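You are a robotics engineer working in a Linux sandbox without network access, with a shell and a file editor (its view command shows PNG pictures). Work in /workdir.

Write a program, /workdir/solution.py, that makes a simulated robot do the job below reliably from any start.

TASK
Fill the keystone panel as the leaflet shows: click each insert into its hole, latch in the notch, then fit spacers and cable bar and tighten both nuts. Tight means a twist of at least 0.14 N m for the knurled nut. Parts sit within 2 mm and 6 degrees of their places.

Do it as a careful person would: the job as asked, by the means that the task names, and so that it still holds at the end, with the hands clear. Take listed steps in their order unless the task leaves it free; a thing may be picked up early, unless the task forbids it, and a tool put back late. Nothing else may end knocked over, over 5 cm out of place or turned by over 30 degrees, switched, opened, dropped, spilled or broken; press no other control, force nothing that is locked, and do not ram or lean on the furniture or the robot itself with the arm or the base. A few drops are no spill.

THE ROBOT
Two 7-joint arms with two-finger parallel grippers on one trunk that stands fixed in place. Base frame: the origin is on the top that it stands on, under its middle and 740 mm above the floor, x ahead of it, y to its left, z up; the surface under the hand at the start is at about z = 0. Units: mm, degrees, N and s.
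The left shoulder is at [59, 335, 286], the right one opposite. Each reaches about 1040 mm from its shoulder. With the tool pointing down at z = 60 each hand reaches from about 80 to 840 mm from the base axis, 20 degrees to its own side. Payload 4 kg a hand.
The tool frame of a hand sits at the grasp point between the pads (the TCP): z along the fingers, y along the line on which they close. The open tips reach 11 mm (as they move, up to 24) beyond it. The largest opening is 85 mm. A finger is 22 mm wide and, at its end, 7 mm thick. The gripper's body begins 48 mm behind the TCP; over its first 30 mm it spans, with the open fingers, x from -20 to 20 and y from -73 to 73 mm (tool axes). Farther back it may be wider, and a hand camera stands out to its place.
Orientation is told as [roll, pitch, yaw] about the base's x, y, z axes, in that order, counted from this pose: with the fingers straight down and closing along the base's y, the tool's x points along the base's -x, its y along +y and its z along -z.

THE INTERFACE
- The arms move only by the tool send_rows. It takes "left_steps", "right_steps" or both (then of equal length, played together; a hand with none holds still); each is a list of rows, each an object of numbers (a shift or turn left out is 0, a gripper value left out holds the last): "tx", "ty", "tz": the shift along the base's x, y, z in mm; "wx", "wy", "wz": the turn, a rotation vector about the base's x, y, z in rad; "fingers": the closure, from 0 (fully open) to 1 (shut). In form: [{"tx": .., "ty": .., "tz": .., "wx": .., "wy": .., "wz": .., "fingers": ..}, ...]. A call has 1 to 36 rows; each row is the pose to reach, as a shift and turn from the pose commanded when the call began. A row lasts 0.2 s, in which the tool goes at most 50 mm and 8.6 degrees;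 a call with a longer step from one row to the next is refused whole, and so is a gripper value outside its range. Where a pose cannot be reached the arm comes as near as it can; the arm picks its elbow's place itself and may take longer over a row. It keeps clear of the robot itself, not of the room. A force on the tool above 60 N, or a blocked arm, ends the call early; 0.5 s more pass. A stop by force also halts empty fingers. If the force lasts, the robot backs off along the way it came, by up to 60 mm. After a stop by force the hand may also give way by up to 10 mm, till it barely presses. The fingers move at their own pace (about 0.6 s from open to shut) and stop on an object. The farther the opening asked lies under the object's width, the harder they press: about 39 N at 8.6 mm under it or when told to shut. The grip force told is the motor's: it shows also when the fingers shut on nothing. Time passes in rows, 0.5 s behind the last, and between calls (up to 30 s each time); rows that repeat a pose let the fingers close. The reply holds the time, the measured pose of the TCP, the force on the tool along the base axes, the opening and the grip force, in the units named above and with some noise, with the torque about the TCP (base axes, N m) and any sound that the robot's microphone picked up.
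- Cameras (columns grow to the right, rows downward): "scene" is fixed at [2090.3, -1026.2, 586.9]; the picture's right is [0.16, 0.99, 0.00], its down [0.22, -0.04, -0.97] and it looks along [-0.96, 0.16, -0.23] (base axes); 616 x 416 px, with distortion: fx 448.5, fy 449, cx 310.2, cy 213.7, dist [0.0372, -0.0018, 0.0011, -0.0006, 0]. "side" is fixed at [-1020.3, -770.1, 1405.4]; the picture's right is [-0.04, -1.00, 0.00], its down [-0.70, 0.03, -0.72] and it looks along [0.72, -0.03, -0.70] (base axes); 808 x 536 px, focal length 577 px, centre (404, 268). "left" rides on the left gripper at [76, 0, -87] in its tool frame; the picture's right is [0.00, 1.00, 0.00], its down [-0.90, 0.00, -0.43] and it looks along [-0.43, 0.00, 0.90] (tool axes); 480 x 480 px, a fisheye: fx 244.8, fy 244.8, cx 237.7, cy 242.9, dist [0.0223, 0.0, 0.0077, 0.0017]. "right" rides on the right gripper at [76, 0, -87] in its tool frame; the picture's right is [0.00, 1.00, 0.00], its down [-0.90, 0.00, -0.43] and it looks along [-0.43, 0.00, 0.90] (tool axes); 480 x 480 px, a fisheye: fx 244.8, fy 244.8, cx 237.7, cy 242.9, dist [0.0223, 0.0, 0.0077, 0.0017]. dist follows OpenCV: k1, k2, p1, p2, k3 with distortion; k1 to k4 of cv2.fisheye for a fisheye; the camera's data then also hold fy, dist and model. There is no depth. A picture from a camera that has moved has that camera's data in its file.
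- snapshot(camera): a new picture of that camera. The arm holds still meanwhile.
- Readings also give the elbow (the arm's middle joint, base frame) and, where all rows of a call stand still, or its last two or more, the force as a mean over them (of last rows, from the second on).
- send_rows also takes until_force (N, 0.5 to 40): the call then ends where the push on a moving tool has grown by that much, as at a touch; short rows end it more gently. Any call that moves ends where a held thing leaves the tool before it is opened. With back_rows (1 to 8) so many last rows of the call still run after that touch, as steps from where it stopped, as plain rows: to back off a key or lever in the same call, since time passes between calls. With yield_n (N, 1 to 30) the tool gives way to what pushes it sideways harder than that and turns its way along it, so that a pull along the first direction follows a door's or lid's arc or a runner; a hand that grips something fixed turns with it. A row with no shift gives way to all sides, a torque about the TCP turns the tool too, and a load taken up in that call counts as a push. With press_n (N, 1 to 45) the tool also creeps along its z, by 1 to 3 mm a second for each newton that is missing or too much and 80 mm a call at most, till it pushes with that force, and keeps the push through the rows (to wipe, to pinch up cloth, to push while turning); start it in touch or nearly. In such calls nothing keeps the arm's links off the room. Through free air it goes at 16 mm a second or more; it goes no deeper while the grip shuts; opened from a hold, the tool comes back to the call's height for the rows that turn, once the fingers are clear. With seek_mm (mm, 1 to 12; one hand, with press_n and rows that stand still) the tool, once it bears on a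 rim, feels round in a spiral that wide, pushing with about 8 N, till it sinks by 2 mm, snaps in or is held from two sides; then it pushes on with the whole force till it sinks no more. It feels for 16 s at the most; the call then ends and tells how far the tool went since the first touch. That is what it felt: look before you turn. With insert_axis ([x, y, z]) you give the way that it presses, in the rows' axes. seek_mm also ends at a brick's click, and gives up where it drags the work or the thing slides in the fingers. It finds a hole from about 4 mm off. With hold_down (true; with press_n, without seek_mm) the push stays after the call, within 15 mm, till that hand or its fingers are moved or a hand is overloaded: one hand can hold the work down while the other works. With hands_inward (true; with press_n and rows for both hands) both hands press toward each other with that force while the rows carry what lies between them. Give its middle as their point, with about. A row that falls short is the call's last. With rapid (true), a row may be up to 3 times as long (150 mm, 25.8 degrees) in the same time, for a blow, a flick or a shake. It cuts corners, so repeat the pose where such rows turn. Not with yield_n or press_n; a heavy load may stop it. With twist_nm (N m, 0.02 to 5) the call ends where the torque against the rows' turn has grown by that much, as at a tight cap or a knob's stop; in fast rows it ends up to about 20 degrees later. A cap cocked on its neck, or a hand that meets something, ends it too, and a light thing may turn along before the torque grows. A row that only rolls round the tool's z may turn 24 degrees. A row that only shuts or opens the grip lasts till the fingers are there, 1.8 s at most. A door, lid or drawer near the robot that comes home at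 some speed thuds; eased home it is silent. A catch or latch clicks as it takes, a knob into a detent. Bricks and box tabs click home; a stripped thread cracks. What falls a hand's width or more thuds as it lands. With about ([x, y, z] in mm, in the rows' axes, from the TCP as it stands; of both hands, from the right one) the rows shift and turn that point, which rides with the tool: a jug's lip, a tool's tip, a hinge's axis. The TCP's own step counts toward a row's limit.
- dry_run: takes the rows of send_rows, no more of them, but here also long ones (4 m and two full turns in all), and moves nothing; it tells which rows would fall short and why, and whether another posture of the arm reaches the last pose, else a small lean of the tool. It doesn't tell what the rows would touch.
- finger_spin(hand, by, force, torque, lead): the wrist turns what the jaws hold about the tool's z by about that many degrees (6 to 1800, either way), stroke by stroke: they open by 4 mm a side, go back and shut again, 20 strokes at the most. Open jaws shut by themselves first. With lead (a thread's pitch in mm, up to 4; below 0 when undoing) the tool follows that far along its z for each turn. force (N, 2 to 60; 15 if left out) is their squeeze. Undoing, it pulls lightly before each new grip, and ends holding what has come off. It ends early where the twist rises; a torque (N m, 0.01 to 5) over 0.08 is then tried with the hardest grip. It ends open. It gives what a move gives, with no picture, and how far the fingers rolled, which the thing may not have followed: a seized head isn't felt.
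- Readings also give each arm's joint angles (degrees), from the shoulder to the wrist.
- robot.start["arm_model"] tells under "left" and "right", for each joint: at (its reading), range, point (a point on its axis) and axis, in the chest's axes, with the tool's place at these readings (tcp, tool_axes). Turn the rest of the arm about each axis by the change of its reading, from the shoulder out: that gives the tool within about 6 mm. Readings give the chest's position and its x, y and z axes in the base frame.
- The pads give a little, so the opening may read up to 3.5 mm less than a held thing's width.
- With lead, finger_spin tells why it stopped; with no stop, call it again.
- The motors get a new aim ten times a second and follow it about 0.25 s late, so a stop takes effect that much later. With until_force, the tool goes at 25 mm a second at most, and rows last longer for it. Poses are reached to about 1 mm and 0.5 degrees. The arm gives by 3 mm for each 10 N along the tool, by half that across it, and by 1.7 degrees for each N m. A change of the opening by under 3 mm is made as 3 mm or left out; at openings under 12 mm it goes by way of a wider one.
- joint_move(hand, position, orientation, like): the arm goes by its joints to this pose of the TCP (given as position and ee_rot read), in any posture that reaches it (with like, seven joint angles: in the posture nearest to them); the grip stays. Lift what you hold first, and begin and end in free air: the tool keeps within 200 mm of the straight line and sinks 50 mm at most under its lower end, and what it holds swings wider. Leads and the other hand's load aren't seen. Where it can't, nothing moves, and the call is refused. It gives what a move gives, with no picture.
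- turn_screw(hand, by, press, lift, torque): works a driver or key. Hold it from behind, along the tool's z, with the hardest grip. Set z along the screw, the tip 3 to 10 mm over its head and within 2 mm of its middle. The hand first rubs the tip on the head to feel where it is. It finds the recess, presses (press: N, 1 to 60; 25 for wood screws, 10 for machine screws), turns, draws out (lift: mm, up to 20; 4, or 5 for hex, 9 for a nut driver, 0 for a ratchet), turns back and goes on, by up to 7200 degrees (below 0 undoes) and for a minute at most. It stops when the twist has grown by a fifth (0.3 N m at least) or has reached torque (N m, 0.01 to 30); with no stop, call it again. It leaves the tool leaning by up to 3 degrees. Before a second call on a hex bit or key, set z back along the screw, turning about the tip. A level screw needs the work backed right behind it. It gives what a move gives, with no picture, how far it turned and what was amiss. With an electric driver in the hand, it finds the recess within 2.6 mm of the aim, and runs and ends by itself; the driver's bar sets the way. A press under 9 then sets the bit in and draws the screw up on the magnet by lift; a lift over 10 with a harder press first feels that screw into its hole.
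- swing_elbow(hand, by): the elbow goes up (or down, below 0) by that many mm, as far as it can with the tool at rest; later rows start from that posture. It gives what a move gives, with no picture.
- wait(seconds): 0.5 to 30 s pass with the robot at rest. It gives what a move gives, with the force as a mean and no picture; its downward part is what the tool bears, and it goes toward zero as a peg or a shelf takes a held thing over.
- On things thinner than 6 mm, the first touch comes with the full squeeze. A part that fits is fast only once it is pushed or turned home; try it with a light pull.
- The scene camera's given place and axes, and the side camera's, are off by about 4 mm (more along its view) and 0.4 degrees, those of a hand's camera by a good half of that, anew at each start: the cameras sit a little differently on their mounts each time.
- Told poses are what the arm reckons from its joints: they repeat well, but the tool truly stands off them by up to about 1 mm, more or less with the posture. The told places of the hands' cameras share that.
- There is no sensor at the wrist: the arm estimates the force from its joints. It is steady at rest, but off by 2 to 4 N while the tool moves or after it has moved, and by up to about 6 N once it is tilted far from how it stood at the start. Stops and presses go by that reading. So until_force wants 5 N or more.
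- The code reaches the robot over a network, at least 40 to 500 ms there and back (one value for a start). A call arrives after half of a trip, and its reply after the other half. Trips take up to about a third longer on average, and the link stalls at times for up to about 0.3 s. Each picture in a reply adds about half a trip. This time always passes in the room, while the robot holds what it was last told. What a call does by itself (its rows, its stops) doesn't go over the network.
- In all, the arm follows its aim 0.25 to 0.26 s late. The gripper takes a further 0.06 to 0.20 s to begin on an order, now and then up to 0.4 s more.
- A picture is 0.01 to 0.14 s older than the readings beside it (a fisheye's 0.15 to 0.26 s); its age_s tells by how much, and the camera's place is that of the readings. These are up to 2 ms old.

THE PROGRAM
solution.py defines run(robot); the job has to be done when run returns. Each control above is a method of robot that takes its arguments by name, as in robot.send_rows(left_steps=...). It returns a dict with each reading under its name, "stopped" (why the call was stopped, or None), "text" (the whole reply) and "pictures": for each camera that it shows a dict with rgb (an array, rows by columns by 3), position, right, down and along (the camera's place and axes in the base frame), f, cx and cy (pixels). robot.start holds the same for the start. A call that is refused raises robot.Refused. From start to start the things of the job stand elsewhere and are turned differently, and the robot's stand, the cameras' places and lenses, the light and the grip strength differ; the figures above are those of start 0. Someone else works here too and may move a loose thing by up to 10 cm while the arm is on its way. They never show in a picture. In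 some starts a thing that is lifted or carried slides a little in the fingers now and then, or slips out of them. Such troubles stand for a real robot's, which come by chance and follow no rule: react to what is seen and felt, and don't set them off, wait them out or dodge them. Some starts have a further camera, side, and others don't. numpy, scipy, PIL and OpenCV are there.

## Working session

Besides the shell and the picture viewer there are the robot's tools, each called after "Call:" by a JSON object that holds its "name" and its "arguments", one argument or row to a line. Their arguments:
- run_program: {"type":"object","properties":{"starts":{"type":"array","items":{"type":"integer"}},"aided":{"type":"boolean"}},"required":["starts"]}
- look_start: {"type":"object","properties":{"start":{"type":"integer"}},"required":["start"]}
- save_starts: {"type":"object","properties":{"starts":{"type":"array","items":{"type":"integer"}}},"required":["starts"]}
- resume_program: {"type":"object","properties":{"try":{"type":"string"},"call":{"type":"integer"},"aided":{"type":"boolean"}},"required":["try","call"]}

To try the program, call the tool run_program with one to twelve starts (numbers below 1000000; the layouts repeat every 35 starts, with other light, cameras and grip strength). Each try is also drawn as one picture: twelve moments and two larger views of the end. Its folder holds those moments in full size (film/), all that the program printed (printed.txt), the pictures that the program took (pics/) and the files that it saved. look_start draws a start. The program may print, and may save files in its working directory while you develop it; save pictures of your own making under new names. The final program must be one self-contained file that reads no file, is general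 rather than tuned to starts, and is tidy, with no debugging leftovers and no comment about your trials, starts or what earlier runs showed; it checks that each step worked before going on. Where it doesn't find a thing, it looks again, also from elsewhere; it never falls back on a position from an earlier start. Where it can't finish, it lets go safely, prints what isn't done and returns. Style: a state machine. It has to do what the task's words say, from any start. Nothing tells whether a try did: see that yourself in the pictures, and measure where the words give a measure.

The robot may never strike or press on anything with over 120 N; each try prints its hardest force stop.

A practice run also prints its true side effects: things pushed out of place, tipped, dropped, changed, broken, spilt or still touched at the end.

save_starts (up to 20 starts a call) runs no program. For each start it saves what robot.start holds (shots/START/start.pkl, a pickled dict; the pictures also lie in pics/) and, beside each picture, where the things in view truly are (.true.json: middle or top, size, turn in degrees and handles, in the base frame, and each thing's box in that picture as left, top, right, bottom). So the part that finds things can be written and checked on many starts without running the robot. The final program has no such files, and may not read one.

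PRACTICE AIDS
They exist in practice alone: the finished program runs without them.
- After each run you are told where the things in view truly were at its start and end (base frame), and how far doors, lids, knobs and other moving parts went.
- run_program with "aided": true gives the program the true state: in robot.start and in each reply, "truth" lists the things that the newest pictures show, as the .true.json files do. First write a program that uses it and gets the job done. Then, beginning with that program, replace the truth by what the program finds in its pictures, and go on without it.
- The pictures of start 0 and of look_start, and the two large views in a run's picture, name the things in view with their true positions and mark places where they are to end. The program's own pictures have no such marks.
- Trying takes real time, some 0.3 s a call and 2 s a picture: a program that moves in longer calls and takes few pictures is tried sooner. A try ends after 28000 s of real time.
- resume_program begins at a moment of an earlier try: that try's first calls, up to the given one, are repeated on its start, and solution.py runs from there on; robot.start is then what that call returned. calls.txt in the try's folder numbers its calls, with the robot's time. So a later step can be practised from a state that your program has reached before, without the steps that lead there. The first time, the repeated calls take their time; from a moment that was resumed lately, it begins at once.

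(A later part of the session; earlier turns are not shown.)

```bash
cd /workdir && ls && wc -l src/*.py && cat build.sh && cat src/40_arm.py
```

```text
build.sh
dev
pics
runs
shots
solution.py
src
start0
summ.py
summ.txt
  141 src/00_geometry.py
   50 src/10_fixture.py
  171 src/12_shapes.py
  109 src/20_camera.py
   81 src/22_fitting.py
   40 src/24_panel.py
  141 src/26_parts.py
  100 src/28_survey.py
  366 src/40_arm.py
  224 src/50_plan.py
  503 src/60_job.py
 1926 total
#!/bin/bash
# ./build.sh dev -> logging build; ./build.sh -> clean build
cd /workdir
if [ "$1" = dev ]; then cat src/*.py dev/tail.py $2 > solution.py; else cat src/*.py | grep -v '# dev$' > solution.py; fi
python -c "compile(open('solution.py').read(),'s','exec')" && wc -l solution.py


# ---------------------------------------------------------------- the arms

FINGERS_DOWN = np.diag([-1.0, 1.0, -1.0])
UPPER_ARM, FOREARM, HAND_LENGTH = 421.0, 314.0, 309.0
GIVE = 0.3      # mm that the arm yields for each N along the tool
SHOULDERS = {"right": np.array([59.0, -335.0, 286.0]), "left": np.array([59.0, 335.0, 286.0])}
MIRROR = {"right": 1, "left": -1}       # the sense in which the rolling joints count
PARKING = {"right": -70, "left": 45}    # bearings from the shoulders
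HAND_BODY = [Box((-38, 38), (-38, 38), (-260, -90)), Box((-48, 48), (-48, 48), (-355, -260)),
             Box((-60, -35), (-25, 25), (-125, -80)), Box((62, 101), (-17, 17), (-122, -84)),
             Box((30, 86), (-47, 47), (-168, -140))]
HAND_BODY_SKIN = np.vstack([box.skin(max(13, box.half.min() * 0.7)) for box in HAND_BODY])


class Trouble(Exception):
    """A step did not go as planned."""


def tool_axes(stances):
    yaw, tilt = np.radians(stances[..., 3]), np.radians(stances[..., 4])
    ahead = np.stack([-np.cos(yaw), -np.sin(yaw), 0 * yaw], -1)
    across = np.stack([-np.sin(yaw), np.cos(yaw), 0 * yaw], -1)
    cos, sin = np.cos(tilt)[..., None], np.sin(tilt)[..., None]
    return np.stack([cos * ahead + sin * UP, across, sin * ahead - cos * UP], -1)


def tool_pose(stance):
    return Pose(tool_axes(stance), stance[:3])


def stance_of(tool):
    return np.r_[tool.p, heading(tool.R[:, 1]) - 90, np.degrees(np.arctan2(tool.R[2, 0], -tool.R[2, 2]))]


def stances_with(point, places, yaws, tilts):
    """The stances that bring a point of the tool frame to the places."""
    yaws, tilts, _ = np.broadcast_arrays(yaws, tilts, np.asarray(places)[..., 0])
    stances = np.stack([0 * yaws] * 3 + [yaws, tilts], -1).astype(float)
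    stances[..., :3] = places - tool_axes(stances) @ point
    return stances


def raised(stance, by):
    return stance + np.multiply.outer(by, [0, 0, 1, 0, 0])


def wrist_of(side, stances):
    """The wrist's place, counted from the shoulder."""
    return stances[..., :3] - HAND_LENGTH * tool_axes(stances)[..., 2] - SHOULDERS[side]


def winding(side, stances):
    """How far the hand is turned from having its camera on the side away from the shoulder."""
    return wrap(stances[..., 3] - heading(wrist_of(side, stances)) - 180)


class Posture:
    """How an arm stands at some stances with its elbow up."""

    def __init__(self, side, stances):
        self.wrist, axes = wrist_of(side, stances), tool_axes(stances)
        self.length = np.linalg.norm(self.wrist, axis=-1)
        outward = unit(self.wrist * [1, 1, 0])
        slope = np.arcsin(self.wrist[..., 2] / self.length) + np.arccos(
            np.clip((UPPER_ARM ** 2 + self.length ** 2 - FOREARM ** 2) / (2 * UPPER_ARM * self.length), -1, 1))
        self.lean = 90 - np.degrees(slope)
        self.forearm = unit(self.wrist - UPPER_ARM * (np.cos(slope)[..., None] * outward + np.sin(slope)[..., None] * UP))
        self.bend, hinge = angle_between(self.forearm, axes[..., 2]), np.cross(self.forearm, axes[..., 2])
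        self.forearm_roll = angle_between(hinge, np.cross(UP, outward))
        self.hand_roll = np.maximum(angle_between(hinge, -axes[..., 1]), np.abs(winding(side, stances)))

    def passable(self, least_lean):
        return np.all((self.length > 258) & (self.length < 722) & (self.lean > least_lean)
                      & (self.bend > 10) & (self.bend < 115))


def strain(side, stances):
    """How awkward the stances are: 0 when easy, infinite when out of reach."""
    arm, total = Posture(side, stances), 0.0
    for value, easy, limit in ((arm.length, 640, 718), (arm.length, 340, 266), (arm.lean, 16, 5), (arm.bend, 90, 112),
                               (arm.bend, 40, 16), (arm.forearm_roll, 60, 120), (arm.hand_roll, 120, 181)):
        share = np.maximum((value - easy) / (limit - easy), 0)
        total = total + np.where(share > 1, np.inf, 2 * share ** 2)
    return total


class Hand:
    """Points on a hand with a given opening and load, each with the margin that it needs."""

    def __init__(self, side, gap, load=()):
        fingers = zip(finger_boxes(gap, tip_length(gap - 16)), np.repeat([4, 6, 9, 14], 2), np.repeat([0, 0.5, 3, 6], 2))
        knuckles = np.interp(gap, (0, OPEN_GAP), (63, 75))
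        groups = [(HAND_BODY_SKIN, 8.0), (Box((-20, 20), (-knuckles, knuckles), (-100, -48)).skin(14), 6.0)] \
            + [(box.skin(6), 0.0) for box in load] \
            + [(box.skin(spacing), margin) for box, spacing, margin in fingers]
        self.side, self.points = side, np.vstack([points for points, _ in groups])
        self.margins = np.concatenate([np.full(len(points), margin) for points, margin in groups])

    def clearance(self, room, stances, thinning=1):
        """How far the hand and the forearm stay from the room at each stance, beyond their margins."""
        stances = np.atleast_2d(stances)
        points = self.points[::thinning] @ tool_axes(stances).transpose(0, 2, 1) + stances[:, None, :3]
        arm = Posture(self.side, stances)
        forearm = SHOULDERS[self.side] + arm.wrist - np.multiply.outer([60, 130, 200], arm.forearm)
        return np.minimum((room.distance(points) - self.margins[::thinning]).min(1),
                          room.distance(forearm, 90).min(0) - 60)


def subdivided(stances, shift, angle):
    """The way through the stances in steps of at most that shift and angle, without its start."""
    steps = []
    for a, b in zip(stances, stances[1:]):
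        size = max(np.linalg.norm((b - a)[:3]) / shift, np.linalg.norm((b - a)[3:]) / angle)
        if size > 1e-6:
            steps.extend(np.linspace(a, b, int(np.ceil(size)) + 1)[1:])
    return np.array(steps or [stances[-1]])


def unwound(stances):
    """The same stances, with no jump of a whole turn from one to the next."""
    stances = np.vstack(stances)
    stances[:, 3] = np.unwrap(stances[:, 3], period=360)
    return stances


def courses(side, start, goal, radii):
    """Yields courses between two stances: the straight one, then arcs round the shoulder."""
    share = np.linspace(0, 1, 11)
    straight, hump = start + share[:, None] * (goal - start), np.minimum(1.6 * np.sin(np.pi * share), 1)
    yield straight
    ends = wrist_of(side, straight[[0, -1]])
    bearing = np.radians(np.interp(share, (0, 1), heading(ends)))
    radius = np.interp(share, (0, 1), np.hypot(ends[:, 0], ends[:, 1]))
    for middle_radius, middle_tilt in itertools.product((radius, *radii), (straight[:, 4], 0)):
        arc = straight.copy()
        arc[:, 4] += hump * (middle_tilt - arc[:, 4])
        arc[:, :2] += (radius + hump * (middle_radius - radius))[:, None] * np.c_[np.cos(bearing), np.sin(bearing)] \
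            - wrist_of(side, arc)[:, :2]
        yield arc


def doorway(hand, room, stance, needed):
    """The stance itself if the hand can rise freely from it, else one beside it from which it can."""
    def headroom(stance):
        return hand.clearance(room, raised(stance, np.array([50, 85, 120]))).min()
    if headroom(stance) > 9:
        return stance
    asides = [stance + np.r_[turn(z=bearing) @ [50, 0, 15], 0, 0] for bearing in range(0, 360, 30)]
    return max((aside for aside in asides if Posture(hand.side, aside).passable(2)
                and hand.clearance(room, subdivided([stance, aside], 10, 5)).min() > needed), key=headroom, default=stance)


def ways(hand, room, start, goal, wound=None):
    """Yields clear ways between two stances, the lowest first. The wrist never winds past its stop."""
    side, goal = hand.side, goal.copy()
    goal[3] = start[3] + winding(side, goal) - (winding(side, start) if wound is None else wound) \
        + heading(wrist_of(side, goal)) - heading(wrist_of(side, start))
    needed = min(8.0, hand.clearance(room, [start, goal]).min() - 0.5)
    first, last = (doorway(hand, room, stance, needed) for stance in (start, goal))
    from_awkward = not Posture(side, start).passable(2)
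    for least_lean, radii in ((2, (290, 380, 480)), (-25, (230, 190))):
        for height, course in itertools.product((0, 85, 105, 125, 150, 190, 250, 330), courses(side, first, last, radii)):
            course = raised(course, np.maximum(height - course[:, 2], 0))
            way = subdivided([start, first, *course, last, goal], 12, 5)
            if Posture(side, way[from_awkward * len(way) // 2:]).passable(least_lean) \
                    and hand.clearance(room, course, 5).min() > 8 \
                    and hand.clearance(room, subdivided(course, 12, 5)).min() > 8 \
                    and hand.clearance(room, way).min() > needed:
                yield way


class Arm:
    """One arm with its gripper and camera."""

    def __init__(self, robot, side):
        self.robot, self.side, self.reply = robot, side, robot.start
        self.mount, self.calibrated, self.load, self.sounds = CAMERA_MOUNT, False, [], ""
        self.camera_offset = told_camera(robot.start["pictures"][side]).p - self.tool(CAMERA_MOUNT.p)

    def reading(self, name):
        return np.asarray(self.reply[f"{self.side}_{name}"], float)

    @property
    def tool(self):
        return Pose(turn(*self.reading("ee_rot")) @ FINGERS_DOWN, self.reading("position"))

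    @property
    def stance(self):
        return stance_of(self.tool)

    @property
    def gap(self):
        return float(self.reading("finger_gap"))

    @property
    def push(self):
        return float(self.reading("ft_force")[2])

    @property
    def hand(self):
        return Hand(self.side, self.gap, self.load)

    @property
    def wound(self):
        """The present winding; the joints tell on which side of half a turn it lies."""
        joints = self.reading("joint angles")
        rolled = (joints[4] + joints[6]) * MIRROR[self.side]
        return rolled + wrap(winding(self.side, self.stance) - rolled)

    @property
    def twisted(self):
        """Whether the shoulder or the wrist has flipped over."""
        joints, bearing = self.reading("joint angles"), heading(wrist_of(self.side, self.stance))
        return abs(wrap(joints[0] - bearing * MIRROR[self.side])) > 75 or joints[5] < 0

    def look(self):
        picture = self.robot.snapshot(camera=self.side)["pictures"][self.side]
        tool = told_camera(picture) @ CAMERA_MOUNT.inverse
        return View(picture, Pose(tool.R, tool.p - self.camera_offset), self.mount, self.gap)

    def rows(self, stances):
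        tool = self.tool
        turns = Rotation.from_matrix(tool_axes(stances) @ tool.R.T).as_rotvec()
        for last, this in zip(turns, turns[1:]):
            axis = unit(this)
            this += axis * 2 * np.pi * np.round((last - this) @ axis / (2 * np.pi))
        return [dict(zip(("tx", "ty", "tz", "wx", "wy", "wz"), map(float, row)))
                for row in np.hstack([stances[:, :3] - tool.p, turns])]

    def note(self, reply):
        """Keeps a reply and tells why its call was stopped, if it was."""
        self.reply = reply
        self.sounds += str(reply.get("heard") or "")
        return reply["stopped"]

    def send(self, rows, **options):
        return self.note(self.robot.send_rows(**{f"{self.side}_steps": rows}, **options))

    def set_gap(self, gap):
        self.send([{"fingers": float(np.clip(1 - gap / OPEN_GAP, 0, 1))}])

    def reaches(self, way):
        """Asks the robot whether the arm can follow the way from where it is."""
        way = subdivided(unwound([self.stance, way]), 120, 20)
        way = way[np.unique(np.linspace(len(way) - 1, 0, 36).round().astype(int))]
        try:
            text = self.robot.dry_run(**{f"{self.side}_steps": self.rows(way)})["text"]
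        except self.robot.Refused as refusal:  # dev
            log('dry run refused', refusal)  # dev
            return False  # dev
        except self.robot.Refused:
            return False
        if "short" in text: log('dry', self.side, way[-1].round(), self.reading("joint angles"), text[:260])  # dev
        return "short" not in text

    def way_to(self, goal, room, onward=(), gap=None):
        """A clear way to the stance that the arm can follow, along with what comes after it, or None."""
        hand = Hand(self.side, gap or self.gap, self.load)
        options = itertools.islice(ways(hand, room, self.stance, goal, self.wound), 2)
        return next((way for way in options if self.reaches(np.vstack([way, *onward]))), None)

    def follow(self, way, room):
        """Goes along a way through free air, the slower the nearer things are, and comes to rest at its end."""
        points = unwound([self.stance, way])
        steps = np.diff(points, axis=0)
        pace = np.clip(self.hand.clearance(room, way, 3) / 20, 0.35, 0.7 if self.load else 1.0)
        effort = np.r_[0, np.cumsum(np.maximum(np.linalg.norm(steps[:, :3], axis=1) / 40,
                                               np.linalg.norm(steps[:, 3:], axis=1) / 7.5) / pace + 1e-9)]
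        marks = np.r_[np.linspace(0, effort[-1], int(np.ceil(effort[-1])) + 1)[1:], effort[-1]]
        stances = np.column_stack([np.interp(marks, effort, column) for column in points.T])
        for part in np.array_split(stances, int(np.ceil(len(stances) / 22))):
            if self.send(self.rows(part)):
                raise Trouble(f"the {self.side} arm was stopped: {self.reply['stopped']}")
        if np.linalg.norm(self.tool.p - way[-1][:3]) > 5 or self.tool.angle_to(tool_pose(way[-1])) > 3:
            raise Trouble(f"the {self.side} arm fell short of its aim")

    def go(self, goal, room):
        way = self.way_to(goal, room)
        if way is None:
            raise Trouble(f"the {self.side} arm has no clear way")
        self.follow(way, room)

    def slide(self, goal, step=8.0, **options):
        """Goes straight to a stance nearby and tells why it was stopped, if it was."""
        line = unwound([self.stance, goal])
        step = max(step, np.linalg.norm((line[1] - line[0])[:3]) / 35)
        return self.send(self.rows(subdivided(line, step, 4)), **options)

    def lower(self, goal, force=9.0):
        """Goes down to a stance unless it meets something, and tells how far above it the tool stays."""
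        idle_push = self.push
        for height, step in ((4, 5), (0, 1.5)):
            while (before := self.stance[2]) > goal[2] + height + 1:
                if not self.slide(raised(goal, height), step, until_force=force):
                    break
                if before - self.stance[2] < 2 or self.push - idle_push > force / 2:
                    return self.stance[2] - goal[2]
        return self.stance[2] - goal[2]

    def lift(self, by):
        if self.slide(raised(self.stance, by)):
            raise Trouble(f"the {self.side} arm was stopped as it rose: {self.reply['stopped']}")

    def ease(self, idle_push):
        """Takes back the tool's push."""
        for _ in range(3):
            if self.push - idle_push > 5:
                self.send([{"tz": GIVE * (self.push - idle_push - 2)}])

    def aloft(self, bearing, height):
        """A stance at that bearing from the shoulder and that height over it, in which the arm is at ease."""
        place = SHOULDERS[self.side] + turn(z=bearing) @ [450, 0, height]
        return np.r_[place, bearing + 180 + np.clip(self.wound, -110, 110), 0]

    def park(self, room):
        """Swings the arm out to its own side."""
        self.go(self.aloft(PARKING[self.side], 25), room)

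    def straighten(self, room):
        """Goes by the joints, high above the table, into the posture with the elbow up."""
        bearing = heading(wrist_of(self.side, self.stance))
        way = self.way_to(self.aloft(bearing, 70), room)
        if way is None:
            self.lift(max(340 - self.stance[2], 10))
        else:
            self.follow(way, room)
        bearing = -15 * MIRROR[self.side]
        goal = self.aloft(bearing, 70)
        like = [-15, 25, 0, 75, 0, 80, winding(self.side, goal) * MIRROR[self.side]]
        if self.note(self.robot.joint_move(hand=self.side, position=goal[:3].tolist(),
                                           orientation=[0, 0, float(wrap(goal[3]))], like=list(map(float, like)))):
            raise Trouble(f"the {self.side} arm was stopped: {self.reply['stopped']}")
        log('straightened', self.reading("joint angles"))  # dev

    def look_at(self, target, room, screens, distance, slant=0.0, unlike=(), wound=None):
        """Takes a picture of the target, or gives None.

        It is taken from about that distance and that angle to the vertical, from another side than the
        views that it is to be unlike, and with about that winding.
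        """
        yaw, tilt, up, aside, far = grid(np.arange(0, 360, 15), (-25, -12, 0, 15, 30, 45), (-2, -16, -30),
                                         (-28, -14, 0, 14, 28), distance * np.array([0.85, 1, 1.2, 1.5, 2])).T
        sights = unit(np.column_stack([np.tan(np.radians(aside)), np.tan(np.radians(up)), np.ones(len(up))]))
        stances = stances_with(self.mount.p, target, yaw, tilt)
        backward = -np.einsum("nij,nj->ni", tool_axes(stances), sights @ self.mount.R.T)
        stances[:, :3] += backward * far[:, None]
        turning = np.abs(winding(self.side, stances) - (self.wound if wound is None else wound))
        cost = strain(self.side, stances) + ((angle_between(backward, UP) - slant) / 11) ** 2 \
            + 5 * np.abs(np.log(far / distance)) + (np.hypot(up, aside) / 50) ** 2 \
            + turning / (70 if wound is None else 20) + np.abs(tilt - self.stance[4]) / 70
        for view in unlike:
            cost += (np.maximum(50 - angle_between(backward, view.camera.p - target), 0) / 16) ** 2
        cost[screens.hide(target, target + backward * far[:, None])] = np.inf
        order, hand, failures = np.argsort(cost)[:np.isfinite(cost).sum()], self.hand, 0
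        for batch in np.array_split(order, len(order) // 40 + 1) if len(order) else ():
            for stance in stances[batch][hand.clearance(room, stances[batch], 7) > 14]:
                way = self.way_to(stance, room)
                if way is not None:
                    self.follow(way, room)
                    return self.look()
                failures += 1
                if failures > 12:
                    return None
        return None
```

```bash
cd /workdir && cat src/60_job.py
```

```text
# ---------------------------------------------------------------- the job

NUT_TORQUE, NUT_LEAD = 0.22, 0.8
MOST_MOVES, MOST_SETBACKS, MOST_TROUBLES = 16, 9, 40
ANY_OUTCOME = range(UPSIDE_DOWN + 1)


class State(Enum):
    PREPARE = auto()
    FIND_PANEL = auto()
    SURVEY = auto()
    CHOOSE = auto()
    LOCATE = auto()
    PLAN = auto()
    PICK = auto()
    SET_DOWN = auto()
    ALIGN = auto()
    CLICK = auto()
    SLIP_ON = auto()
    TIGHTEN = auto()
    CHECK = auto()
    PRESS = auto()
    RECOVER = auto()
    LEAVE = auto()
    DONE = auto()


@dataclass(eq=False)
class Part:
    kind: Kind
    seat: tuple                     # in the panel frame
    step: int                       # parts of the same step may be fitted in any order
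    pose: Pose = None               # None while it is not known
    fitted: bool = False
    outcomes: range = ANY_OUTCOME   # those that would be a gain over its last move
    spent: set = field(default_factory=set)     # the arms that cannot get at it where it is
    moves: int = 0
    presses: int = 0
    setbacks: int = 0


def leaflet_parts():
    """What the leaflet puts where."""
    return [Part(kind, (x, 0, 15), 0) for kind, x in zip(INSERT_KINDS, HOLE_XS)] \
        + [Part(SPACER_KIND, (x, 0, PLATE_TOP), 1) for x in STUD_XS] + [Part(BAR_KIND, (0, 0, 56), 2)] \
        + [Part(NUT_KIND, (x, 0, 62), 3) for x in STUD_XS]


class Job:
    """The state machine. Each state is the method of its name, and gives the next state."""

    def __init__(self, robot):
        self.robot, self.parts = robot, leaflet_parts()
        self.arms = {side: Arm(robot, side) for side in SHOULDERS}
        self.arm, self.panel, self.surveys, self.surveyed, self.disproved = self.arms["right"], None, 0, False, []
        self.due = self.part = self.move = self.goal = None
        self.views, self.idle_push, self.troubles = [], 0.0, 0

    def run(self):
        state = State.PREPARE
        while state is not State.DONE:
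            trace(self, state)  # dev
            try:
                state = getattr(self, state.name.lower())()
            except (Trouble, self.robot.Refused) as trouble:
                print(f"{state.name}: {trouble}")
                self.troubles += 1
                state = State.DONE if state is State.LEAVE else State.RECOVER
        missing = [part.kind.name for part in self.parts if not part.fitted]
        print("Not done: " + ", ".join(missing) if missing else "The panel is filled and both nuts are tight.")

    # ------------------------------------------------------------ what is known

    def seat_of(self, part):
        return self.panel @ Pose(p=part.seat)

    def boxes(self, without=None):
        """Everything that the hand has to keep clear of."""
        if self.panel is None:
            return ROBOT_BOXES + [Box((-2000, 2000), (-2000, 2000), (0, 275))]
        boxes = fixed_boxes(self.panel) + [part.kind.box(part.pose, 0.3 if part.fitted else 2.5)
                                           for part in self.parts if part.pose and part is not without]
        return boxes if self.surveyed else boxes + [Box((-480, 480), (-250, 170), (0, 60), self.panel)]

    @property
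    def room(self):
        return Room(self.boxes())

    def screens(self, without=None):
        """What may hide things in a picture."""
        fixed = [box.placed(self.panel) for box in [BOARD, LEAFLET] + HOLDER + PEGS] + ROBOT_BOXES
        return Room(fixed + [part.kind.box(part.pose) for part in self.parts if part.pose and part is not without])

    def balanced(self, view, without=None):
        others = [part for part in self.parts if part.pose and part is not without]
        return view.balanced(self.panel, [(np.vstack([part.kind.box(part.pose, 1).pieces(45) for part in others]),
                                           set().union(*(part.kind.shape.palette for part in others)))] if others else ())

    def look_at(self, target, distance, without=None, **wishes):
        """A list with one view of the target, or an empty one."""
        if self.arm.twisted:
            self.arm.straighten(self.room)
        view = self.arm.look_at(target, self.room, self.screens(without), distance, **wishes)
        return [self.balanced(view, without)] if view else []

    def calibrate(self):
        """Finds how the camera sits on the hand, from views of the panel with the hand turned several ways."""
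        views, first = [], np.sign(self.arm.wound)
        for wound, x, distance in ((100, 50, 175), (100, -50, 115), (30, -50, 175), (0, 50, 115), (-30, 0, 215),
                                   (-100, -50, 175), (-100, 50, 115)):
            views += self.look_at(self.panel([x, 25, 50]), distance, wound=wound * first, slant=15, unlike=views[-1:])
        screens = self.screens()
        panel = fit(views, FRAME, self.panel, (5, 5, 0.1, 0.02, 0.02, 3), (10, 7, 4, 3, 3, 3), screens,
                    mount_spreads=(3, 3, 3, 0.4, 0.4, 0.4)) if len(views) > 3 else None
        if panel is None or edge_support(views, FRAME, panel, screens)[0] < 0.3:
            raise Trouble(f"the {self.arm.side} camera does not make out the panel")
        log('calibrated', self.arm.side, len(views), panel.p, round(panel.yaw, 2), views[0].mount.p - CAMERA_MOUNT.p, edge_support(views, FRAME, panel, screens))  # dev
        self.panel = Pose(turn(z=panel.yaw), panel.p * [1, 1, 0])
        self.arm.mount, self.arm.calibrated = views[0].mount, True

    def work_with(self, side):
        """Makes that arm the working one; the other waits at its own side."""
        if side != self.arm.side:
            self.arm.park(self.room)
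            self.arm = self.arms[side]
        if not self.arm.calibrated:
            self.calibrate()

    # ------------------------------------------------------------ finding things

    def prepare(self):
        """Raises both hands over all that stands on the table, and swings the left one out of the way."""
        for arm in self.arms.values():
            if arm.stance[2] < 315:
                arm.lift(320 - arm.stance[2])
        for arm in self.arms["left"], self.arms["right"]:
            if arm.twisted:
                arm.straighten(self.room)
            if arm is not self.arm:
                arm.park(self.room)
        return State.FIND_PANEL

    def find_panel(self):
        for stance in ((440, -200, 320, -90, 0), (520, -330, 320, -130, 0), (400, -60, 320, -90, 0),
                       (440, -560, 320, -180, 0)):
            self.arm.go(np.array(stance, float), self.room)
            view = self.arm.look()
            panel = spot_panel(view)
            panel = fit([view.balanced(panel)], FRAME, panel, (5, 5, 0.1, 0.1, 0.1, 3), (5, 3, 3))
            log('panel', panel.p, round(panel.yaw, 1), edge_support([view], FRAME, panel))  # dev
            if edge_support([view], FRAME, panel)[0] > 0.38:
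                self.panel = panel
                return State.SURVEY
        raise Trouble("the panel was not found")

    def survey(self):
        """Looks the board and its surroundings over for all the parts that are still loose."""
        loose, views, self.surveyed = [part for part in self.parts if not part.fitted], [], False
        small = [part for part in loose if part.kind is not BAR_KIND]
        self.work_with("right")
        shift = np.array([35 * ((self.surveys + 1) % 3 - 1), 0, 0])
        self.surveys += 1
        for xs, ys, slant in ((range(-280, 281, 140), (-40, 100), 0), (range(-360, 361, 180), (-140, 60), 20)):
            for part in loose:
                part.pose, part.spent = None, set()
            stops = [(x, ys[0], 26) for x in xs] + [(x, ys[1], 26) for x in xs[::-1]]
            for stop in self.panel(stops + shift):
                views += self.look_at(stop, 220, slant=slant)
            if len(views) < 3:
                raise Trouble("the arm finds no places to look from")
            for part in set(loose) - set(small):
                part.pose = find_bar([self.balanced(view) for view in views], self.panel, self.screens())
            poses = find_small_parts([self.balanced(view) for view in views], self.panel, [part.kind for part in small],
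                                     self.screens(), self.disproved)
            for part, pose in zip(small, poses):
                part.pose = pose
            if all(part.pose for part in loose):
                break
        for first, second in zip(small, small[1:]):
            if first.kind is second.kind and second.pose and (first.pose.p - second.pose.p) @ self.panel.R[:, 0] > 0:
                first.pose, second.pose = second.pose, first.pose
        log('survey', len(views), [(part.kind.name[:3], part.pose and tuple(self.panel.inverse(part.pose(part.kind.middle)).round().astype(int).tolist())) for part in loose])  # dev
        self.surveyed = True
        return State.CHOOSE

    def choose(self):
        """Takes on the next part of the present step.

        Parts close to the panel go first, while there is still room, and one that has given trouble waits.
        """
        pending = [part for part in self.parts if not part.fitted]
        pending = [part for part in pending if part.step == pending[0].step
                   and part.moves < MOST_MOVES and part.setbacks < MOST_SETBACKS]
        if not pending:
            return State.LEAVE
        if not any(part.pose for part in pending):
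            for part in pending:
                part.setbacks += 2
            return State.SURVEY
        self.due = self.part = min((part for part in pending if part.pose), key=lambda part: (
            part.setbacks // 3, np.any(np.abs(self.panel.inverse(part.pose.p)[:2]) > (110, 65))))
        return State.LOCATE

    def locate(self):
        """Tells from close views how the part lies."""
        part, kind, screens = self.part, self.part.kind, self.screens(self.part)
        self.work_with(self.arm.side)
        spot, self.views, sighting = part.pose(kind.middle), [], None
        for count, along in enumerate((-70, 70, 0, -70, 70), 1):
            target = part.pose(kind.middle + [along * (kind is BAR_KIND), 0, 0])
            self.views += self.look_at(target, 125, part, slant=30, unlike=self.views)
            if len(self.views) < count:
                break
            if count >= 3:
                sighting = identify(self.views, kind, spot, self.panel, screens) if kind is not BAR_KIND \
                    else refitted(self.views, kind, part.pose, (4, 4, 2, 1, 1, 2), screens)
                log('sighting', sighting_text(self, sighting))  # dev
                if sighting.fill < 0 or sighting.lead > 45 and sighting.edges > 0.36:
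                    break
        if sighting is None:
            part.spent.add(self.arm.side)
            return State.PLAN
        if sighting.fill < 0.2 or sighting.edges < 0.25:
            self.disproved.append((kind, spot))
            raise Trouble(f"the {kind.name} is not where it was last seen")
        part.pose = sighting.pose
        return State.PLAN

    def options(self, part):
        """Yields the moves that the arms might make with the part, the best first."""
        arm_costs = {"right": 0.0, "left": 8.0} if self.arm.side == "right" else {"right": 2.0, "left": 1.5}
        barred, sides = {FITTED} if part is not self.due else set(), set(SHOULDERS) - part.spent
        gains = set(part.outcomes)
        for outcomes, thorough in ((gains, False), (set(ANY_OUTCOME) - gains, False), (set(ANY_OUTCOME), True)):
            planner = Planner(part.kind, self.seat_of(part), self.panel, self.boxes(part), arm_costs, thorough)
            yield from planner.moves(part.pose, outcomes - barred, sides)

    def plan(self):
        """Settles on the best move that an arm can really make, and goes above the part."""
        part, arm, room = self.part, self.arm, self.room
        for count, move in enumerate(itertools.islice(self.options(part), 30)):
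            if move.side != arm.side and count == 0:
                log('change to', move.side, move_text(move))  # dev
                part.moves += 1
                self.work_with(move.side)
                return State.LOCATE
            if move.side == arm.side:
                way = arm.way_to(move.above_pick, room, [move.pick, move.above_pick, move.way, move.place], move.opening)
                if way is not None:
                    log('move', move_text(move))  # dev
                    self.move = move
                    part.moves += 1
                    arm.set_gap(move.opening)
                    arm.follow(way, room)
                    return State.PICK
        if arm.side not in part.spent:
            part.spent.add(arm.side)
            return State.PLAN
        print(f"There is no way to take the {part.kind.name} for now.")
        part.setbacks, part.spent = part.setbacks + 3, set()
        return self.clear_round(part)

    def clear_round(self, part):
        """Takes on a part of a later step that stands in the way, if there is one."""
        for other in self.parts:
            if other.step > self.due.step and other.pose and other.kind is not BAR_KIND and other.setbacks < 3 \
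                    and np.linalg.norm(other.pose(other.kind.middle) - part.pose(part.kind.middle)) < 70:
                self.part = other
                return State.LOCATE
        return State.CHOOSE

    # ------------------------------------------------------------ handling a part

    def pick(self):
        """Looks once more, takes the part and lifts it."""
        arm, part, kind, move = self.arm, self.part, self.part.kind, self.move
        view, screens = self.balanced(arm.look(), part), self.screens(part)
        sighting = judge([view], kind, part.pose, patches_of([view], kind, part.pose), screens)
        if sighting.fill < -0.2:
            raise Trouble(f"the {kind.name} has moved")
        pose = fit_part([view, view] + self.views, kind, part.pose, (1, 1, 0.5, 1, 1, 2), (3, 3), screens)
        move.pick[:3] += pose(kind.middle) - part.pose(kind.middle)
        log('last look', pose(kind.middle) - part.pose(kind.middle), round(sighting.fill, 2), round(sighting.edges, 2))  # dev
        if arm.lower(move.pick) > 2:
            raise Trouble(f"the fingers met something at the {kind.name}")
        arm.set_gap(0)
        log('grip', arm.gap, round(move.width, 1), (arm.stance - move.pick)[:3])  # dev
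        if arm.gap < 6 or abs(arm.gap - move.width) > (3.5 if move.outcome == FITTED else 8):
            raise Trouble(f"the fingers did not close on the {kind.name} as planned")
        move.width = arm.gap
        move.held = Pose(p=arm.tool.inverse(move.pick[:3]) * [1, 0, 1]) @ move.held
        if move.outcome == FITTED:
            move.held = self.in_hand(self.balanced(arm.look(), part), (1, 0.7, 0.1, 0.3, 0.7, 0.7))
        part.pose, part.spent, arm.load = None, set(), [kind.box(move.held)]
        arm.lift(move.above_pick[2] - arm.stance[2])
        return State.ALIGN if move.outcome == FITTED else State.SET_DOWN

    def in_hand(self, view, spreads):
        """Where the view shows the part in the hand."""
        pose = fit_part([view], self.part.kind, view.tool @ self.move.held, spreads, (5, 3, 3), self.screens(self.part),
                        view.tool.R)
        log('in hand', held_text(self, view, pose))  # dev
        return view.tool.inverse @ pose

    def holds(self):
        return bool(self.arm.load) and self.arm.gap > 0.5 * self.move.width

    def carry(self, goal):
        self.arm.go(goal, self.room)
        if not self.holds():
            raise Trouble(f"the {self.part.kind.name} slipped out of the fingers")

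    def release(self, height):
        """Lets go of the part and rises from it."""
        arm = self.arm
        arm.ease(self.idle_push)
        self.part.pose, arm.load = arm.tool @ self.move.held, []
        arm.set_gap(self.move.opening)
        arm.lift(height)

    def set_down(self):
        """Stands or lays the part down, to take it anew from there."""
        part, move = self.part, self.move
        self.carry(move.above_place)
        self.idle_push = self.arm.push
        left = self.arm.lower(raised(move.place, -0.5), 7)
        log('set down', round(left, 1), round(self.arm.push - self.idle_push, 1))  # dev
        if left > 9:
            self.surveyed = False
            raise Trouble(f"something is in the way of the {part.kind.name}")
        self.release(move.above_place[2] - self.arm.stance[2] + 10)
        part.outcomes = range(move.outcome)
        return State.SURVEY if not self.surveyed else State.LOCATE if part is self.due else State.CHOOSE

    def aim(self, panel):
        """The stance that puts the part, as it is held, into its seat."""
        move, seat = self.move, panel @ Pose(p=self.part.seat)
        stance = move.place if self.part.kind.is_round else stance_of(seat @ move.held.inverse)
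        if abs(wrap(stance[3] - move.place[3])) > 90:
            stance = stance_of(seat @ Pose(turn(z=180)) @ move.held.inverse)
        return stances_with(move.held.p, seat.p, *stance[3:])

    def align(self):
        """Brings the part just above its hole or stud, by a picture that shows both."""
        arm, part, kind, move = self.arm, self.part, self.part.kind, self.move
        depth = kind.mouth - part.seat[2]
        self.carry(move.above_place)
        if arm.lower(raised(self.aim(self.panel), depth + 8)) > 3:
            self.surveyed = False
            raise Trouble(f"something is in the way of the {kind.name}")
        view = self.balanced(arm.look())
        held = self.in_hand(view, (1.5, 0.3, 1.5, 0.3, 5, 0.5))
        if np.linalg.norm(held.p - move.held.p) > 1.2 or held.angle_to(move.held) > 3:
            raise Trouble(f"the {kind.name} slid in the fingers")
        screens = Room([other.kind.box(other.pose) for other in self.parts if other.pose] + [kind.box(view.tool @ held)])
        panel = fit([view], FRAME, self.panel, (1.5, 1.5, 0.1, 0.02, 0.02, 0.5), (4, 3, 3), screens, part.seat)
        log('panel', panel(part.seat) - self.panel(part.seat), round(wrap(panel.yaw - self.panel.yaw), 2), np.array(edge_support([view], FRAME, panel, screens)))  # dev
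        self.goal, self.idle_push = self.aim(panel), arm.push
        for height in (4, 2):
            arm.slide(raised(self.goal, depth + height), 1.5)
        log('aimed', wrap(arm.stance - self.goal - [0, 0, depth, 0, 0]))  # dev
        return {NUT_KIND: State.TIGHTEN, SPACER_KIND: State.SLIP_ON, BAR_KIND: State.SLIP_ON}.get(kind, State.CLICK)

    def height(self):
        """How far the held part is above its seat."""
        return self.arm.stance[2] - self.goal[2]

    def enter(self):
        """Feeds the part into its hole or onto its stud, feeling round for it where it bears on the rim."""
        arm, depth = self.arm, self.part.kind.mouth - self.part.seat[2]
        for _ in range(2):
            if self.height() > depth - 2 and arm.push - self.idle_push < 5:
                arm.slide(raised(self.goal, depth - 6), 1.0, until_force=9)
                log('entered', round(depth - self.height(), 1), round(arm.push - self.idle_push, 1), (arm.stance - self.goal)[:2])  # dev
        if self.height() > depth - 2:
            arm.send([{}] * 3, press_n=10, seek_mm=3, insert_axis=[0, 0, -1])
            log('sought', round(depth - self.height(), 1), (arm.stance - self.goal)[:2], arm.reply['stopped'])  # dev
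            self.goal[:2] = arm.stance[:2]
        if self.height() > depth - 2 or not self.holds():
            raise Trouble(f"the {self.part.kind.name} does not go in")

    def click(self):
        """Pushes an insert home."""
        arm = self.arm
        arm.sounds = ""
        self.enter()
        for force in (22, 30, 40):
            if "snap" not in arm.sounds:
                arm.slide(raised(self.goal, -GIVE * force - 2), 1.0, until_force=max(force - arm.push + self.idle_push, 5))
                log('pushed', round(self.height(), 1), round(arm.push - self.idle_push, 1), arm.sounds)  # dev
        if "snap" not in arm.sounds and self.height() > 0.5:
            raise Trouble(f"the {self.part.kind.name} does not click in")
        self.release(35)
        return State.CHECK

    def slip_on(self):
        """Lets a spacer or the bar down the studs."""
        self.enter()
        if self.arm.lower(raised(self.goal, -1), 12) > 3.5:
            raise Trouble(f"the {self.part.kind.name} does not go down")
        log('down', round(self.height(), 1), round(self.arm.push - self.idle_push, 1))  # dev
        self.release(45)
        return State.CHECK

    def tighten(self):
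        """Sets a nut on its stud and spins it down until it is tight."""
        arm = self.arm
        arm.slide(raised(self.goal, 3.5), 0.7, until_force=6)
        log('nut on', round(self.height(), 1), round(arm.push - self.idle_push, 1), (arm.stance - self.goal)[:2])  # dev
        if not self.holds():
            raise Trouble("the nut slipped out of the fingers")
        arm.ease(self.idle_push)
        self.part.pose, arm.load, arm.sounds = self.seat_of(self.part), [], ""
        for _ in range(5):
            stop = arm.note(self.robot.finger_spin(hand=arm.side, by=1800, force=15, torque=NUT_TORQUE, lead=NUT_LEAD))
            log('spin', round(self.height(), 1), arm.reply.get('fingers rolled'), arm.gap, stop, arm.sounds, arm.reading('torque'))  # dev
            if stop:
                break
        arm.lift(35)
        if "torque" not in str(stop):
            raise Trouble("the nut did not come tight")
        return State.CHECK

    def check(self):
        """Looks whether the part sits in its seat."""
        part, kind, seat, screens = self.part, self.part.kind, self.seat_of(self.part), self.screens(self.part)
        part.pose, views, sighting = seat, [], None
        spreads = (1.5, 1.5, 2, 5, 5, 3) if kind in INSERT_KINDS else (1, 1, 2, 1, 1, 1)
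        for along in (-80, 80, -80, 80):
            views += self.look_at(seat(1.8 * kind.middle + [along * (kind is BAR_KIND), 0, 0]), 120, part, slant=25,
                                  unlike=views)
            if len(views) > 1:
                sighting = refitted(views, kind, seat, spreads, screens)
                off = np.linalg.norm(sighting.pose(kind.middle) - seat(kind.middle))
                log('check', sighting_text(self, sighting), round(off, 1), round(difference(kind, sighting.pose, seat), 1))  # dev
                if sighting.edges > 0.3 and off < 2 and difference(kind, sighting.pose, seat) < 4.5:
                    part.fitted = True
                    return State.CHOOSE
        if sighting and sighting.edges < 0.25:
            part.pose = None
            raise Trouble(f"the {kind.name} is not in its seat")
        if not kind.is_round and part.presses < 2:
            return State.PRESS
        print(f"The {kind.name} may sit askew.")
        part.fitted = True
        return State.CHOOSE

    def press(self):
        """Presses a part that stands proud or askew down with the shut fingertips."""
        arm, part = self.arm, self.part
        part.presses += 1
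        stance = stances_with(TIP_POINT, self.seat_of(part)(2 * part.kind.middle), *self.goal[3:])
        arm.go(raised(stance, 30), self.room)
        arm.set_gap(0)
        self.idle_push = arm.push
        arm.lower(raised(stance, 3))
        arm.slide(raised(stance, -12), 1.0, until_force=25)
        log('pressed', round(arm.stance[2] - stance[2], 1), round(arm.push - self.idle_push, 1), arm.sounds)  # dev
        arm.ease(self.idle_push)
        arm.lift(35)
        arm.set_gap(self.move.opening)
        return State.CHECK

    # ------------------------------------------------------------ when something went wrong, and at the end

    def recover(self):
        """Puts a held part back where it came from, or backs away with an empty hand and looks round anew."""
        arm, part, move = self.arm, self.part, self.move
        if self.troubles > (MOST_TROUBLES if self.panel else 2):
            return State.LEAVE
        arm.note(self.robot.wait(seconds=0.5))
        if self.panel is None:
            return State.PREPARE
        if part and not part.fitted:
            part.setbacks += 1
        if self.holds():
            arm.lift(max(move.above_place[2] - arm.stance[2], 10))
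            if arm.twisted or move.place is move.pick:
                arm.straighten(self.room)
            move.place, move.above_place, move.outcome = move.pick, move.above_pick, len(ANY_OUTCOME)
            return State.SET_DOWN
        arm.load = []
        if arm.gap < 30:
            arm.set_gap(max(arm.gap + 8, 20))
        arm.lift(max(95 - arm.stance[2], 10))
        return State.SURVEY

    def leave(self):
        """Lets go safely and takes the hand away from the work."""
        arm = self.arm
        if self.holds():
            self.idle_push = arm.push
            arm.lower(raised(arm.stance, -arm.tool(TIP_POINT)[2]), 7)
            self.release(40)
        if arm.stance[2] < 160:
            arm.lift(170 - arm.stance[2])
        return State.DONE


def run(robot):
    Job(robot).run()
```

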